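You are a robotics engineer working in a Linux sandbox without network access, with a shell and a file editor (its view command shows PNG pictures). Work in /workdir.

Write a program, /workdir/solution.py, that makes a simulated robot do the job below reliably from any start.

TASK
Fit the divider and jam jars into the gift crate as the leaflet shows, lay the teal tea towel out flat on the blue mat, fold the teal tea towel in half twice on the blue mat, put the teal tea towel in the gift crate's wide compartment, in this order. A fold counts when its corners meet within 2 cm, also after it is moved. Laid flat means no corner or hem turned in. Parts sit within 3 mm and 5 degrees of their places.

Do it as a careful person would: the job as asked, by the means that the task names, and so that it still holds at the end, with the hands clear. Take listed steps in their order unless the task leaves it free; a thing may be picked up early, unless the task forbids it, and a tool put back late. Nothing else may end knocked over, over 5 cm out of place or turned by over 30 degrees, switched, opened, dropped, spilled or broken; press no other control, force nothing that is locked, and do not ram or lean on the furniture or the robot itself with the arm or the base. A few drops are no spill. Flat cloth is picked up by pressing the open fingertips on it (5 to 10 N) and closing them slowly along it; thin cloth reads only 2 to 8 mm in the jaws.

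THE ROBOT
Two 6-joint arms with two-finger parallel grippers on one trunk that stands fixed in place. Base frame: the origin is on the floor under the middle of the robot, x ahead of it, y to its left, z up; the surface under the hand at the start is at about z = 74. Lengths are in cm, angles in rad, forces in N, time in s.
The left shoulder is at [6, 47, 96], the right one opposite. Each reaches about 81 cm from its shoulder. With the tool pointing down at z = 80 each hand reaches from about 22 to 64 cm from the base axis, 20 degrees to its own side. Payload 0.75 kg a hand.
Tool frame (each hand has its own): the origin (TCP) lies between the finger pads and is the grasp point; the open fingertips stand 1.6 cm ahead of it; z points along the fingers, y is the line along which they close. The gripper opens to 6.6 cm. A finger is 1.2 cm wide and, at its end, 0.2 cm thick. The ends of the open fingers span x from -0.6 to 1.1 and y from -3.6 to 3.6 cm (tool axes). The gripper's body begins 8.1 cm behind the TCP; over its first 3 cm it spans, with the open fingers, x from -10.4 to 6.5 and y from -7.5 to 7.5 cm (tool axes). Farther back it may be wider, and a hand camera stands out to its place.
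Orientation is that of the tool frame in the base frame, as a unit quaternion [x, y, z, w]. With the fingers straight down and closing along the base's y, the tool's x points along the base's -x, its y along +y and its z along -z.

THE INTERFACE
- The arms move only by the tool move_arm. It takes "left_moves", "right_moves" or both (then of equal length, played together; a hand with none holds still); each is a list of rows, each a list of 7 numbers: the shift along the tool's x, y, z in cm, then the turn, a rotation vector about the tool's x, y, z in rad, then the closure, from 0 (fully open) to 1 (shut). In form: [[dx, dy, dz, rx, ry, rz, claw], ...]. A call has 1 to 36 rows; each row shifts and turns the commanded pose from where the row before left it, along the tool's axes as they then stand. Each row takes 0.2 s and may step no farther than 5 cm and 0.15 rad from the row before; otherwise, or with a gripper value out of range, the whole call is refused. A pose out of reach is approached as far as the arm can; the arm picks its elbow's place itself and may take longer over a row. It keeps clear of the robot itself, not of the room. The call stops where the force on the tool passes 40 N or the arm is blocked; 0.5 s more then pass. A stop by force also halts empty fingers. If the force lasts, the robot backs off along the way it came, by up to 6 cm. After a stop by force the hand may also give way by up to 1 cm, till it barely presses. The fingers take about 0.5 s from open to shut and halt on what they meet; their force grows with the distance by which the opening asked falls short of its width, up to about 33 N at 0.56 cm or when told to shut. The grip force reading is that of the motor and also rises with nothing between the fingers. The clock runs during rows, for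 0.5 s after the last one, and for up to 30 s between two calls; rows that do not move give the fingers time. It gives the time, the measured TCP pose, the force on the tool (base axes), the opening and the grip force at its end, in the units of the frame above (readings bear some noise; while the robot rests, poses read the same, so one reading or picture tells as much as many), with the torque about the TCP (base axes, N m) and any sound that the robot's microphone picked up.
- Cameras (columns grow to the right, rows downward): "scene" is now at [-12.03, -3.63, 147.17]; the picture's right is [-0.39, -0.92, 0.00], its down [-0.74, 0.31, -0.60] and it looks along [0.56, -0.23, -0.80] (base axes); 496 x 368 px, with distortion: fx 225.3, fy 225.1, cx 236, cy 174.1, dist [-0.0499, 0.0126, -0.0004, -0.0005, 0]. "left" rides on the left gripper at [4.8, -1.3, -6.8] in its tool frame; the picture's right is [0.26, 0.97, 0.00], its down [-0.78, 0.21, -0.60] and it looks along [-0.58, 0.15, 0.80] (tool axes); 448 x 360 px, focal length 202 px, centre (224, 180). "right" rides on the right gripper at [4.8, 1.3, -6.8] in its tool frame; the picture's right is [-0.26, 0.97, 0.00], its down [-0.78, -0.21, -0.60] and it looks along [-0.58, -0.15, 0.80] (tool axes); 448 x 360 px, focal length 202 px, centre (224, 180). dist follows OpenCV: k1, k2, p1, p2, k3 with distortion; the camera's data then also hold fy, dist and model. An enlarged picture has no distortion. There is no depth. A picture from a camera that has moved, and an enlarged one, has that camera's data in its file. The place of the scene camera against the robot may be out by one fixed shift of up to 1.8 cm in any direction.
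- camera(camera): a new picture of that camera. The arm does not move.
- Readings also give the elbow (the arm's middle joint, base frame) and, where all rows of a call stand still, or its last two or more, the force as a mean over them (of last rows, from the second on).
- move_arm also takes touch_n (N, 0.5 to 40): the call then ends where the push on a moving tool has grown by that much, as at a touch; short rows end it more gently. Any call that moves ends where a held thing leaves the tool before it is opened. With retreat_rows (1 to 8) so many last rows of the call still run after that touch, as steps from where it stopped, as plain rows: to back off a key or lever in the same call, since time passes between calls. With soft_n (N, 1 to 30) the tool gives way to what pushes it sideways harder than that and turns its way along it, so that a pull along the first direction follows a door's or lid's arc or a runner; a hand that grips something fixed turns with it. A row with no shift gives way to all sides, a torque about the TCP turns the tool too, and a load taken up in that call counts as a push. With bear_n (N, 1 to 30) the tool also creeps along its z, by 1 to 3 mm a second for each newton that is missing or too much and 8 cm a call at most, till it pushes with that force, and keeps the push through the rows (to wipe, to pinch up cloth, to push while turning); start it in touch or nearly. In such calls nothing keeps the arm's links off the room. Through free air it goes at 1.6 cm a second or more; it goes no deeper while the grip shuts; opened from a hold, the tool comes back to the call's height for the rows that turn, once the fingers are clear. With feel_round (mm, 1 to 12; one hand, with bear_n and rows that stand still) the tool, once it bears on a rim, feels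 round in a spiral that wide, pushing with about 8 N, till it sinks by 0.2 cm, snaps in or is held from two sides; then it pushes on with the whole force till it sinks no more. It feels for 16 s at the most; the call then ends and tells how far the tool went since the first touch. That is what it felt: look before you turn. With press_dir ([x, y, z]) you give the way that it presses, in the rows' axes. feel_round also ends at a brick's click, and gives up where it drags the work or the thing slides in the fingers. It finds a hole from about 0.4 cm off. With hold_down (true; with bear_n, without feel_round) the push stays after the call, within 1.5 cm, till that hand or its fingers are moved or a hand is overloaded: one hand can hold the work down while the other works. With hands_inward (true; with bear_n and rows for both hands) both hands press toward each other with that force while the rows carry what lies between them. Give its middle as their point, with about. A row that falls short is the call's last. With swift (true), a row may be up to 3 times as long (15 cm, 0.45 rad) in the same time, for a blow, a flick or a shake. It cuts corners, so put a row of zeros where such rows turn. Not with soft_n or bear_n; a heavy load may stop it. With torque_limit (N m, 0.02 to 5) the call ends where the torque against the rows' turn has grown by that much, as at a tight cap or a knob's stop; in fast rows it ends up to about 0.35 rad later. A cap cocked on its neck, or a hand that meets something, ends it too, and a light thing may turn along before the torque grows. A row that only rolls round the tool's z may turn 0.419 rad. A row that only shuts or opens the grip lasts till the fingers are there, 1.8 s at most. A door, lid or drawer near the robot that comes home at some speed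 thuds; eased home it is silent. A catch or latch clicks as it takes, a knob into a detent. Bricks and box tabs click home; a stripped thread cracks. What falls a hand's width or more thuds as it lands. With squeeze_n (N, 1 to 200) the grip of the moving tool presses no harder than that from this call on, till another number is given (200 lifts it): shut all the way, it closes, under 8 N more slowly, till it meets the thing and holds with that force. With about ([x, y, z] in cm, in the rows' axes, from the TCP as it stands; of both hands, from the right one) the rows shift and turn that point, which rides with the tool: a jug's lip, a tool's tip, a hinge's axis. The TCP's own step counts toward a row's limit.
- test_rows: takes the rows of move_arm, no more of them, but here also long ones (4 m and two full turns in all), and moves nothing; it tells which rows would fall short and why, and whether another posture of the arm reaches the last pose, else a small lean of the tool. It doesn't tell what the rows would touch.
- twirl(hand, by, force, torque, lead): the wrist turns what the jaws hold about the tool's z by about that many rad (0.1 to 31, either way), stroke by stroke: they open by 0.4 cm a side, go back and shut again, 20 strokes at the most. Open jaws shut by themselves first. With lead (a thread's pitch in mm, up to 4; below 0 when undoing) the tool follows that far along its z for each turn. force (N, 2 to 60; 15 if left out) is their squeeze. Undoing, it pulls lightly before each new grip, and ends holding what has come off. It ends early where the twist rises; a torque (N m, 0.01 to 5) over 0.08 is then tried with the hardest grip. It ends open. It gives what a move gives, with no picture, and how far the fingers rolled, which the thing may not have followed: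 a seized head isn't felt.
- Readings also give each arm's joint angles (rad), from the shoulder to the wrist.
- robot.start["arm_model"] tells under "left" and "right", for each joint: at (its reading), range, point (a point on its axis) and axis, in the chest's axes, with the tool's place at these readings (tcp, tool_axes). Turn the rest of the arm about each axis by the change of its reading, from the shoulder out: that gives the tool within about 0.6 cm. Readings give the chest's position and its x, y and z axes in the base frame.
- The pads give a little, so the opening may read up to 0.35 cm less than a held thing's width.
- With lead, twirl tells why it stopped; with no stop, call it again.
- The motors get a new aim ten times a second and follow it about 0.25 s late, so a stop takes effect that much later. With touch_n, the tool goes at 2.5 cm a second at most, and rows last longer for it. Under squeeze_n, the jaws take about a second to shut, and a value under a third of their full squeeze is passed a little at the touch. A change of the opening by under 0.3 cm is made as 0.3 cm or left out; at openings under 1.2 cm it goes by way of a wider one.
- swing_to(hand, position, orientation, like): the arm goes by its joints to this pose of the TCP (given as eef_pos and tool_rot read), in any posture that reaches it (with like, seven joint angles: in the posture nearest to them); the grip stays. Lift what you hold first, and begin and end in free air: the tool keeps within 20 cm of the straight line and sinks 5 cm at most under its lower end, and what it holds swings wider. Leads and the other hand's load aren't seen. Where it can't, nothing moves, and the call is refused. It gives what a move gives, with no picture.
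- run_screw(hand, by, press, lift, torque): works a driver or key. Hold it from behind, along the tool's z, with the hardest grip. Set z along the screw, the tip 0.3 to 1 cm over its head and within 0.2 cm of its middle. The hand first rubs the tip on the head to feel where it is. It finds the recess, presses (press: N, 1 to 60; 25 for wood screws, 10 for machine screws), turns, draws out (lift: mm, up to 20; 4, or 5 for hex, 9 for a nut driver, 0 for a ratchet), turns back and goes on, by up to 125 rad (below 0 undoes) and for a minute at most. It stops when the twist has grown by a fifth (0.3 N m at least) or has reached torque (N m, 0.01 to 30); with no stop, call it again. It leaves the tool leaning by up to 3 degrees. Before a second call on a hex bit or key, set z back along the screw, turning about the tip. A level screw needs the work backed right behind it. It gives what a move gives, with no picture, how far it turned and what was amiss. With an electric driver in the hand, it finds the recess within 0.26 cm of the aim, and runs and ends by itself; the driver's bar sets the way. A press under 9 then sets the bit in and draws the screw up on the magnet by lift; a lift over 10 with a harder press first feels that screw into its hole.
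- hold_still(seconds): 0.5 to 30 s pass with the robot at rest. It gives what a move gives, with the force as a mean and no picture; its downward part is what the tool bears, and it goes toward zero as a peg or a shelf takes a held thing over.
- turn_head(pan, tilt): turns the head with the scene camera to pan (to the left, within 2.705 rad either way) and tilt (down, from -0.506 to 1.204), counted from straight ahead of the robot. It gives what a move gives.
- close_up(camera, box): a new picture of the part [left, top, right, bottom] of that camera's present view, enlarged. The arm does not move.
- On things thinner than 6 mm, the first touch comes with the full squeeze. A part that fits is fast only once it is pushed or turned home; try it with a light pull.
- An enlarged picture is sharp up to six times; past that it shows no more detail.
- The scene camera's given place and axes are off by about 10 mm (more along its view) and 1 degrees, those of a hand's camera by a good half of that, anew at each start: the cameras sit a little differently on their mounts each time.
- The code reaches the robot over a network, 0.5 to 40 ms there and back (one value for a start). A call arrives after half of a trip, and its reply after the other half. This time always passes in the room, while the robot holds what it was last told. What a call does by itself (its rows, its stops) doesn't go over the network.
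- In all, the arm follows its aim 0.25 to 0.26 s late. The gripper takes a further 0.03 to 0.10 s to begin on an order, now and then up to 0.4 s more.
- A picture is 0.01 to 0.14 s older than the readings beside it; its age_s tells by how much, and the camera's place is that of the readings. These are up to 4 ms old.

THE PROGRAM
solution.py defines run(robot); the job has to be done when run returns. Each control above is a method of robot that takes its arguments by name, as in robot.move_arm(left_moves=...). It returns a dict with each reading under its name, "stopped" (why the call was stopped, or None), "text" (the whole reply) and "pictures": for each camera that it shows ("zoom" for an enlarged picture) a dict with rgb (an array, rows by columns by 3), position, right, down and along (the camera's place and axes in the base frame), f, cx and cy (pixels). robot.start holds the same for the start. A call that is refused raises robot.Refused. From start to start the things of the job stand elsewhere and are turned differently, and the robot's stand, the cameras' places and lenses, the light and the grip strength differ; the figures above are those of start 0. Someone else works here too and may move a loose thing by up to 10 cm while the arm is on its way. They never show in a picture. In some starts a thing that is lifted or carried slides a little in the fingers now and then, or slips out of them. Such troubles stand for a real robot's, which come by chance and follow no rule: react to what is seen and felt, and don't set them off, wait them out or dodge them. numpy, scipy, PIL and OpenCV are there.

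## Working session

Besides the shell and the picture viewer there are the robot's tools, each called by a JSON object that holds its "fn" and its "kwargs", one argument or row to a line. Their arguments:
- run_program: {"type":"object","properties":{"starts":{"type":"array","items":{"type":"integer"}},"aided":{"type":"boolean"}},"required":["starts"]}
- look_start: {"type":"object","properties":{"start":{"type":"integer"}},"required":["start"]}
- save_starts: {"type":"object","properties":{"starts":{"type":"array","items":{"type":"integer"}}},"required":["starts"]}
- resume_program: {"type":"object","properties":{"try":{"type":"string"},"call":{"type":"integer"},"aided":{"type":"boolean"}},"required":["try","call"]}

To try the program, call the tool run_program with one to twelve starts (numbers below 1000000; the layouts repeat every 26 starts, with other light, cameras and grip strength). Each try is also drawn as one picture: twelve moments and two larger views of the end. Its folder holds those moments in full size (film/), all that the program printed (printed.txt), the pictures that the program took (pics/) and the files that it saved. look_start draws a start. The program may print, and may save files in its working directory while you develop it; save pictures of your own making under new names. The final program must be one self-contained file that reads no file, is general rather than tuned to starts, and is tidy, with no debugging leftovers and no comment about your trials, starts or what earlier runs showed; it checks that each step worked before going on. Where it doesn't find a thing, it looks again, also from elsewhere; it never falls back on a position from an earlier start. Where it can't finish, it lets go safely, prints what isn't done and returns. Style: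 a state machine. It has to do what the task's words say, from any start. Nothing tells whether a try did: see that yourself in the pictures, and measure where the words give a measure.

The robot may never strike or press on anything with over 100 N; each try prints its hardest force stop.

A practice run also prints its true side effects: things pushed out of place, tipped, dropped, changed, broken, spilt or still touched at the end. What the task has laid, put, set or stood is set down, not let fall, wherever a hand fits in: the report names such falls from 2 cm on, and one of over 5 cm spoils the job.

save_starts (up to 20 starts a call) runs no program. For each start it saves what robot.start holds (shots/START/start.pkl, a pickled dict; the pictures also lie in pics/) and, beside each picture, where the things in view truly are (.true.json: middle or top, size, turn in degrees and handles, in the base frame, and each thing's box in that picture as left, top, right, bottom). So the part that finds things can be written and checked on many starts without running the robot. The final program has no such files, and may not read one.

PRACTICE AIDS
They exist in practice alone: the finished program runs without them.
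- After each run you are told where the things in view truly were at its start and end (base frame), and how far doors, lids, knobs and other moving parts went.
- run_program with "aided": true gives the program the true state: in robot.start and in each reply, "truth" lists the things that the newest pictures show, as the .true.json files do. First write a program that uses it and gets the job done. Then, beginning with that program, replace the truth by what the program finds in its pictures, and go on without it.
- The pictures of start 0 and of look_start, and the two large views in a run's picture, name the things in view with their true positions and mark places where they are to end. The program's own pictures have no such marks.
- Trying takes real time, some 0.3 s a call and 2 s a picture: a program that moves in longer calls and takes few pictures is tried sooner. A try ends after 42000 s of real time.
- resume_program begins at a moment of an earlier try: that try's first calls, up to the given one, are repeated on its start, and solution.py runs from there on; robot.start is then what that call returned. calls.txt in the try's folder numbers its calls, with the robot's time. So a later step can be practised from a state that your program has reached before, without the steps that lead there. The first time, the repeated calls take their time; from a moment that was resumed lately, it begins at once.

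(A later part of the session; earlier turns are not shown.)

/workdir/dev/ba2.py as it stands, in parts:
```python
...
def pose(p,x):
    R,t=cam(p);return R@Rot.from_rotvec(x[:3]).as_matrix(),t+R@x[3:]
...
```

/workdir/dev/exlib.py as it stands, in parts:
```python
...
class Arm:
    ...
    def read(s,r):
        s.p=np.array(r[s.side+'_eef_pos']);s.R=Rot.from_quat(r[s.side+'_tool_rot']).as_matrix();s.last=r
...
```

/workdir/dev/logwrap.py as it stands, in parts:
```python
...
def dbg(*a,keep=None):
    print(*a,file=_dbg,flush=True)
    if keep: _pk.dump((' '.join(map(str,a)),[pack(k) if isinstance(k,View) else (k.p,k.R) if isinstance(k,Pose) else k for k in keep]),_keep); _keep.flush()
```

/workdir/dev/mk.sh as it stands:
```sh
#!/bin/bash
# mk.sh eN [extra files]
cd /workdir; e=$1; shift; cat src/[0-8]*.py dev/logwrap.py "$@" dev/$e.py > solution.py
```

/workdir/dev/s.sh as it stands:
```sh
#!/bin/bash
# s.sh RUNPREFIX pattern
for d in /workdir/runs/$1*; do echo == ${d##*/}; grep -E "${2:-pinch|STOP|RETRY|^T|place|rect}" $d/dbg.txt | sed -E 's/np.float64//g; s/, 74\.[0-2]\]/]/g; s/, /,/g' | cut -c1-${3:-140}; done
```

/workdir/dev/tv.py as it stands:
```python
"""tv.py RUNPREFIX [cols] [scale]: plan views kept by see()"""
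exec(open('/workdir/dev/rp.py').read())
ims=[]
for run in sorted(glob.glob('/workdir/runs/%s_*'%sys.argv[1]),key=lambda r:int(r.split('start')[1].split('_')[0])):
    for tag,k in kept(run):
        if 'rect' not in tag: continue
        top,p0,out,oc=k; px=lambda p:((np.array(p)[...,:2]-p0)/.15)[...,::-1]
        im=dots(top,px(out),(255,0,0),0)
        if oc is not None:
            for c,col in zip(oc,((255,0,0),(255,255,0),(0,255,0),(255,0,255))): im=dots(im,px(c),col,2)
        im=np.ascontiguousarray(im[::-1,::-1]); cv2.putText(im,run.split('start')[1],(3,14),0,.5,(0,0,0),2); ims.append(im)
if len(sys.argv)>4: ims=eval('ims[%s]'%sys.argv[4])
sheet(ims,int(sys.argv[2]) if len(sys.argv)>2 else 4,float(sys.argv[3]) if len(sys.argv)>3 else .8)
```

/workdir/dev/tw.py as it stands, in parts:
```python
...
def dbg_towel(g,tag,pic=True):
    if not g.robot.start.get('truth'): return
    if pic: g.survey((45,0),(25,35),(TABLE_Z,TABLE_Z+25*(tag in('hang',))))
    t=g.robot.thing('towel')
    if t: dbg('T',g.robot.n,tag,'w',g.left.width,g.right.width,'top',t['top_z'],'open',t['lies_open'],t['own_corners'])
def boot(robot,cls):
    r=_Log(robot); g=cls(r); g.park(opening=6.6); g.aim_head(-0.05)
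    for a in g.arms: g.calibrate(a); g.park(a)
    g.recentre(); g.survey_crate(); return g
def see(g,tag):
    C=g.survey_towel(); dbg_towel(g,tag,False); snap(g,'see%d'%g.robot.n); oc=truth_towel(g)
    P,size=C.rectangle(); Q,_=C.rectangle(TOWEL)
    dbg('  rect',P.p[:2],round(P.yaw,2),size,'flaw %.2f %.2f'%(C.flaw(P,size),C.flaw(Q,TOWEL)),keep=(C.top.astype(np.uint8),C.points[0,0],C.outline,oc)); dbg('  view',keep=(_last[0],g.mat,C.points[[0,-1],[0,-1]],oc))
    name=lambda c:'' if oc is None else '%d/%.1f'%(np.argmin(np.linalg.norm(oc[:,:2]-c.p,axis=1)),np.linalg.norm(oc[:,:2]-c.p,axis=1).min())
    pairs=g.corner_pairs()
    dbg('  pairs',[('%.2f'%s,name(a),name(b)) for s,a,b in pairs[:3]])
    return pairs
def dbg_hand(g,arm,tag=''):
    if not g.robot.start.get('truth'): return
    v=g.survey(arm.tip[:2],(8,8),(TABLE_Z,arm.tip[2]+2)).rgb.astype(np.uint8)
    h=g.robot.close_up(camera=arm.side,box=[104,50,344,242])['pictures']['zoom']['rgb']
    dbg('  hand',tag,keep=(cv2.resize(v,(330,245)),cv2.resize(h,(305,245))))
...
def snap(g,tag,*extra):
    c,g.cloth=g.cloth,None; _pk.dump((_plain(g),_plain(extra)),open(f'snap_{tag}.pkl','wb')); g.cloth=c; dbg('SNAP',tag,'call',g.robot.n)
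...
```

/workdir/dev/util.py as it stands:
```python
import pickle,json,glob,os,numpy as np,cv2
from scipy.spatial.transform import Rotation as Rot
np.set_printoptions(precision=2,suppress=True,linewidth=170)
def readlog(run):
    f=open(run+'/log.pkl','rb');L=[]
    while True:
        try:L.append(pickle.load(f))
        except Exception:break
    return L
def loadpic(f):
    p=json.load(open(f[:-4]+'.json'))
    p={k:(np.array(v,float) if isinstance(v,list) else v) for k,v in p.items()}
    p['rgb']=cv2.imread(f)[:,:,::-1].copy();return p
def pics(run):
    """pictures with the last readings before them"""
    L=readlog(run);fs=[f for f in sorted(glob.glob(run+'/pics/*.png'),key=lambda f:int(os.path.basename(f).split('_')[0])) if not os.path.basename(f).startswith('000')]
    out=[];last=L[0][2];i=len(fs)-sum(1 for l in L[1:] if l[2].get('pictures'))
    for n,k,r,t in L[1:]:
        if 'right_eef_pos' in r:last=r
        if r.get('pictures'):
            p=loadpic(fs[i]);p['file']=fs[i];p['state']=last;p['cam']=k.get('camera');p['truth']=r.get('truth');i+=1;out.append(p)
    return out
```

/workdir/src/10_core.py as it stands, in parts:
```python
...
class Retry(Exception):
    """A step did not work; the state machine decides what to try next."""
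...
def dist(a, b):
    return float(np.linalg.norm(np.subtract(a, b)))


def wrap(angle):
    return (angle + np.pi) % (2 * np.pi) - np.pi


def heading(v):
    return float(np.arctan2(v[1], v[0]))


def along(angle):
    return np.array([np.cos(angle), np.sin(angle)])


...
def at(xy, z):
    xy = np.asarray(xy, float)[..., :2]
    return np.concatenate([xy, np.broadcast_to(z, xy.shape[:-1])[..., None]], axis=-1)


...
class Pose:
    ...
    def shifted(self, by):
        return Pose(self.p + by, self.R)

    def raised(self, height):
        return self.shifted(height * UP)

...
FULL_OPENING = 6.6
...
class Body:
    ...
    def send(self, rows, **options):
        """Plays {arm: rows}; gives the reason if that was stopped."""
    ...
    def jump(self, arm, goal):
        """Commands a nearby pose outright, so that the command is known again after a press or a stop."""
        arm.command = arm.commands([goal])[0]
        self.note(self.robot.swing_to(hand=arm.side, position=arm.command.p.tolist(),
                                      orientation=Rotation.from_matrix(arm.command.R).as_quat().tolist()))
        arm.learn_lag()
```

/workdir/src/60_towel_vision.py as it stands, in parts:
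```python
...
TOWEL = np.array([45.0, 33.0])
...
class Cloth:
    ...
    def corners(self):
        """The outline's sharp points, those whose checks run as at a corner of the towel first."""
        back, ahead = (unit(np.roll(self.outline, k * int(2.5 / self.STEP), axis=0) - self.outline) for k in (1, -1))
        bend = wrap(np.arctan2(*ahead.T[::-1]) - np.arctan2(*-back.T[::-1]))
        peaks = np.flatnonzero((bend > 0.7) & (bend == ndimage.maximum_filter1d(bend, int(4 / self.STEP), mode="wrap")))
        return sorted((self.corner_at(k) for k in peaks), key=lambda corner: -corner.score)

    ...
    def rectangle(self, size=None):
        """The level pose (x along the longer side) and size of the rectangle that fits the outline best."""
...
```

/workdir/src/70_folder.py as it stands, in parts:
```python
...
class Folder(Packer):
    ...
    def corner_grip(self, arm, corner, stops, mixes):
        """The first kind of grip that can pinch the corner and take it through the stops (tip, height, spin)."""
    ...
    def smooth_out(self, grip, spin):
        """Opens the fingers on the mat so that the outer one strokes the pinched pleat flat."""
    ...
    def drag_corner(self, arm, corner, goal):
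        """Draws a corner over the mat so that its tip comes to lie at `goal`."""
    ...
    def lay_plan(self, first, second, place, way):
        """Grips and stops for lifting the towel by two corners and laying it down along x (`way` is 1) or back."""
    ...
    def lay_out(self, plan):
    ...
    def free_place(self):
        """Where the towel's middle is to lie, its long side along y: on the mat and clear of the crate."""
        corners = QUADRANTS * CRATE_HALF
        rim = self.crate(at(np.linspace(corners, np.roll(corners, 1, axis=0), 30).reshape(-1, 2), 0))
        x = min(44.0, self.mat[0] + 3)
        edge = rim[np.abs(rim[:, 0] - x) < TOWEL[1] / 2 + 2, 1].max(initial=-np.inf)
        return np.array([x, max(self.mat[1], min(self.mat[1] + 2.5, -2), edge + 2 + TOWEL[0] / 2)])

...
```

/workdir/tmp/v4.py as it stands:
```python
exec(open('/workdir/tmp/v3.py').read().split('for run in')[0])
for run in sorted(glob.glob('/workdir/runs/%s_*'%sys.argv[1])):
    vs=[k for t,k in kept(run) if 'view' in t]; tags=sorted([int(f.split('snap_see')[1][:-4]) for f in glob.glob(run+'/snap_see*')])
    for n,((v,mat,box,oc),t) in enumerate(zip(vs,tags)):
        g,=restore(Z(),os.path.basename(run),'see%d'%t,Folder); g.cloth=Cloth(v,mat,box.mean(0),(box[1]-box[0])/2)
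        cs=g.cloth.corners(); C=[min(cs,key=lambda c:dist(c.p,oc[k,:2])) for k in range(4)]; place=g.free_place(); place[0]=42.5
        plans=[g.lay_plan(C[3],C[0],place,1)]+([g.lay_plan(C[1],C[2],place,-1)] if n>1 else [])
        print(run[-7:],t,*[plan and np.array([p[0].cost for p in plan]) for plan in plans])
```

View /workdir/tmp/m.png

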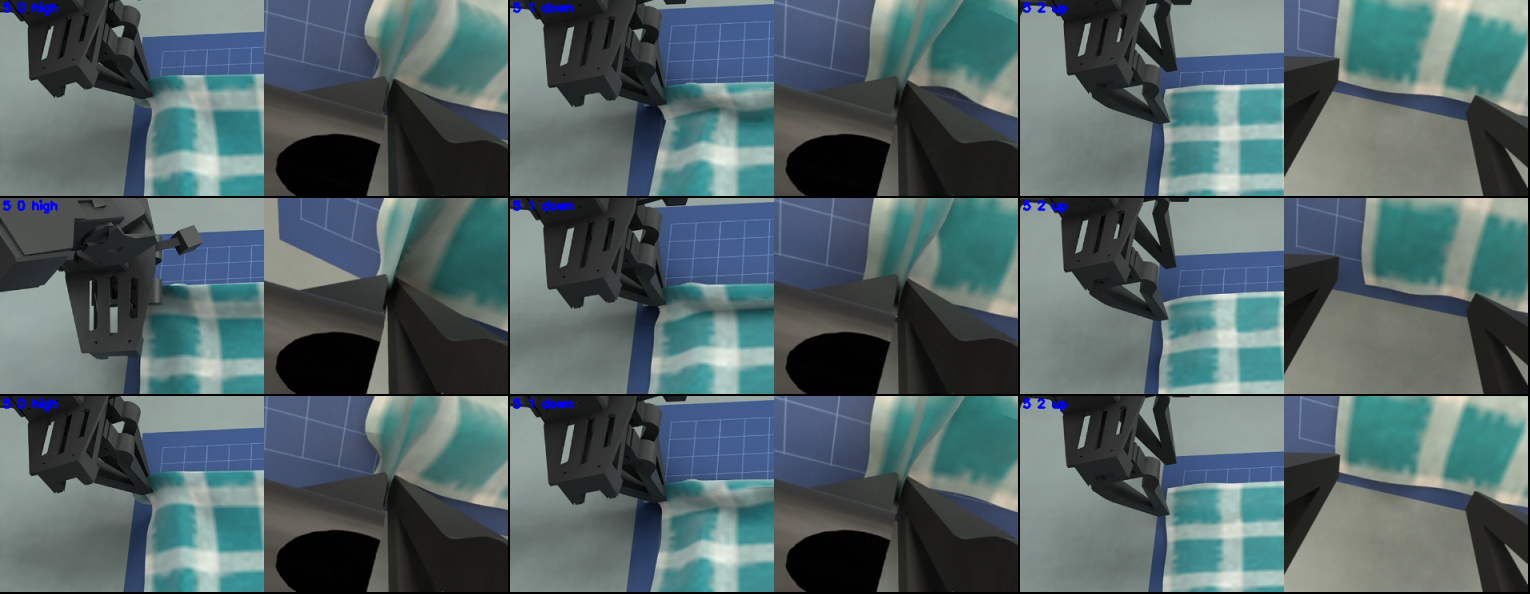

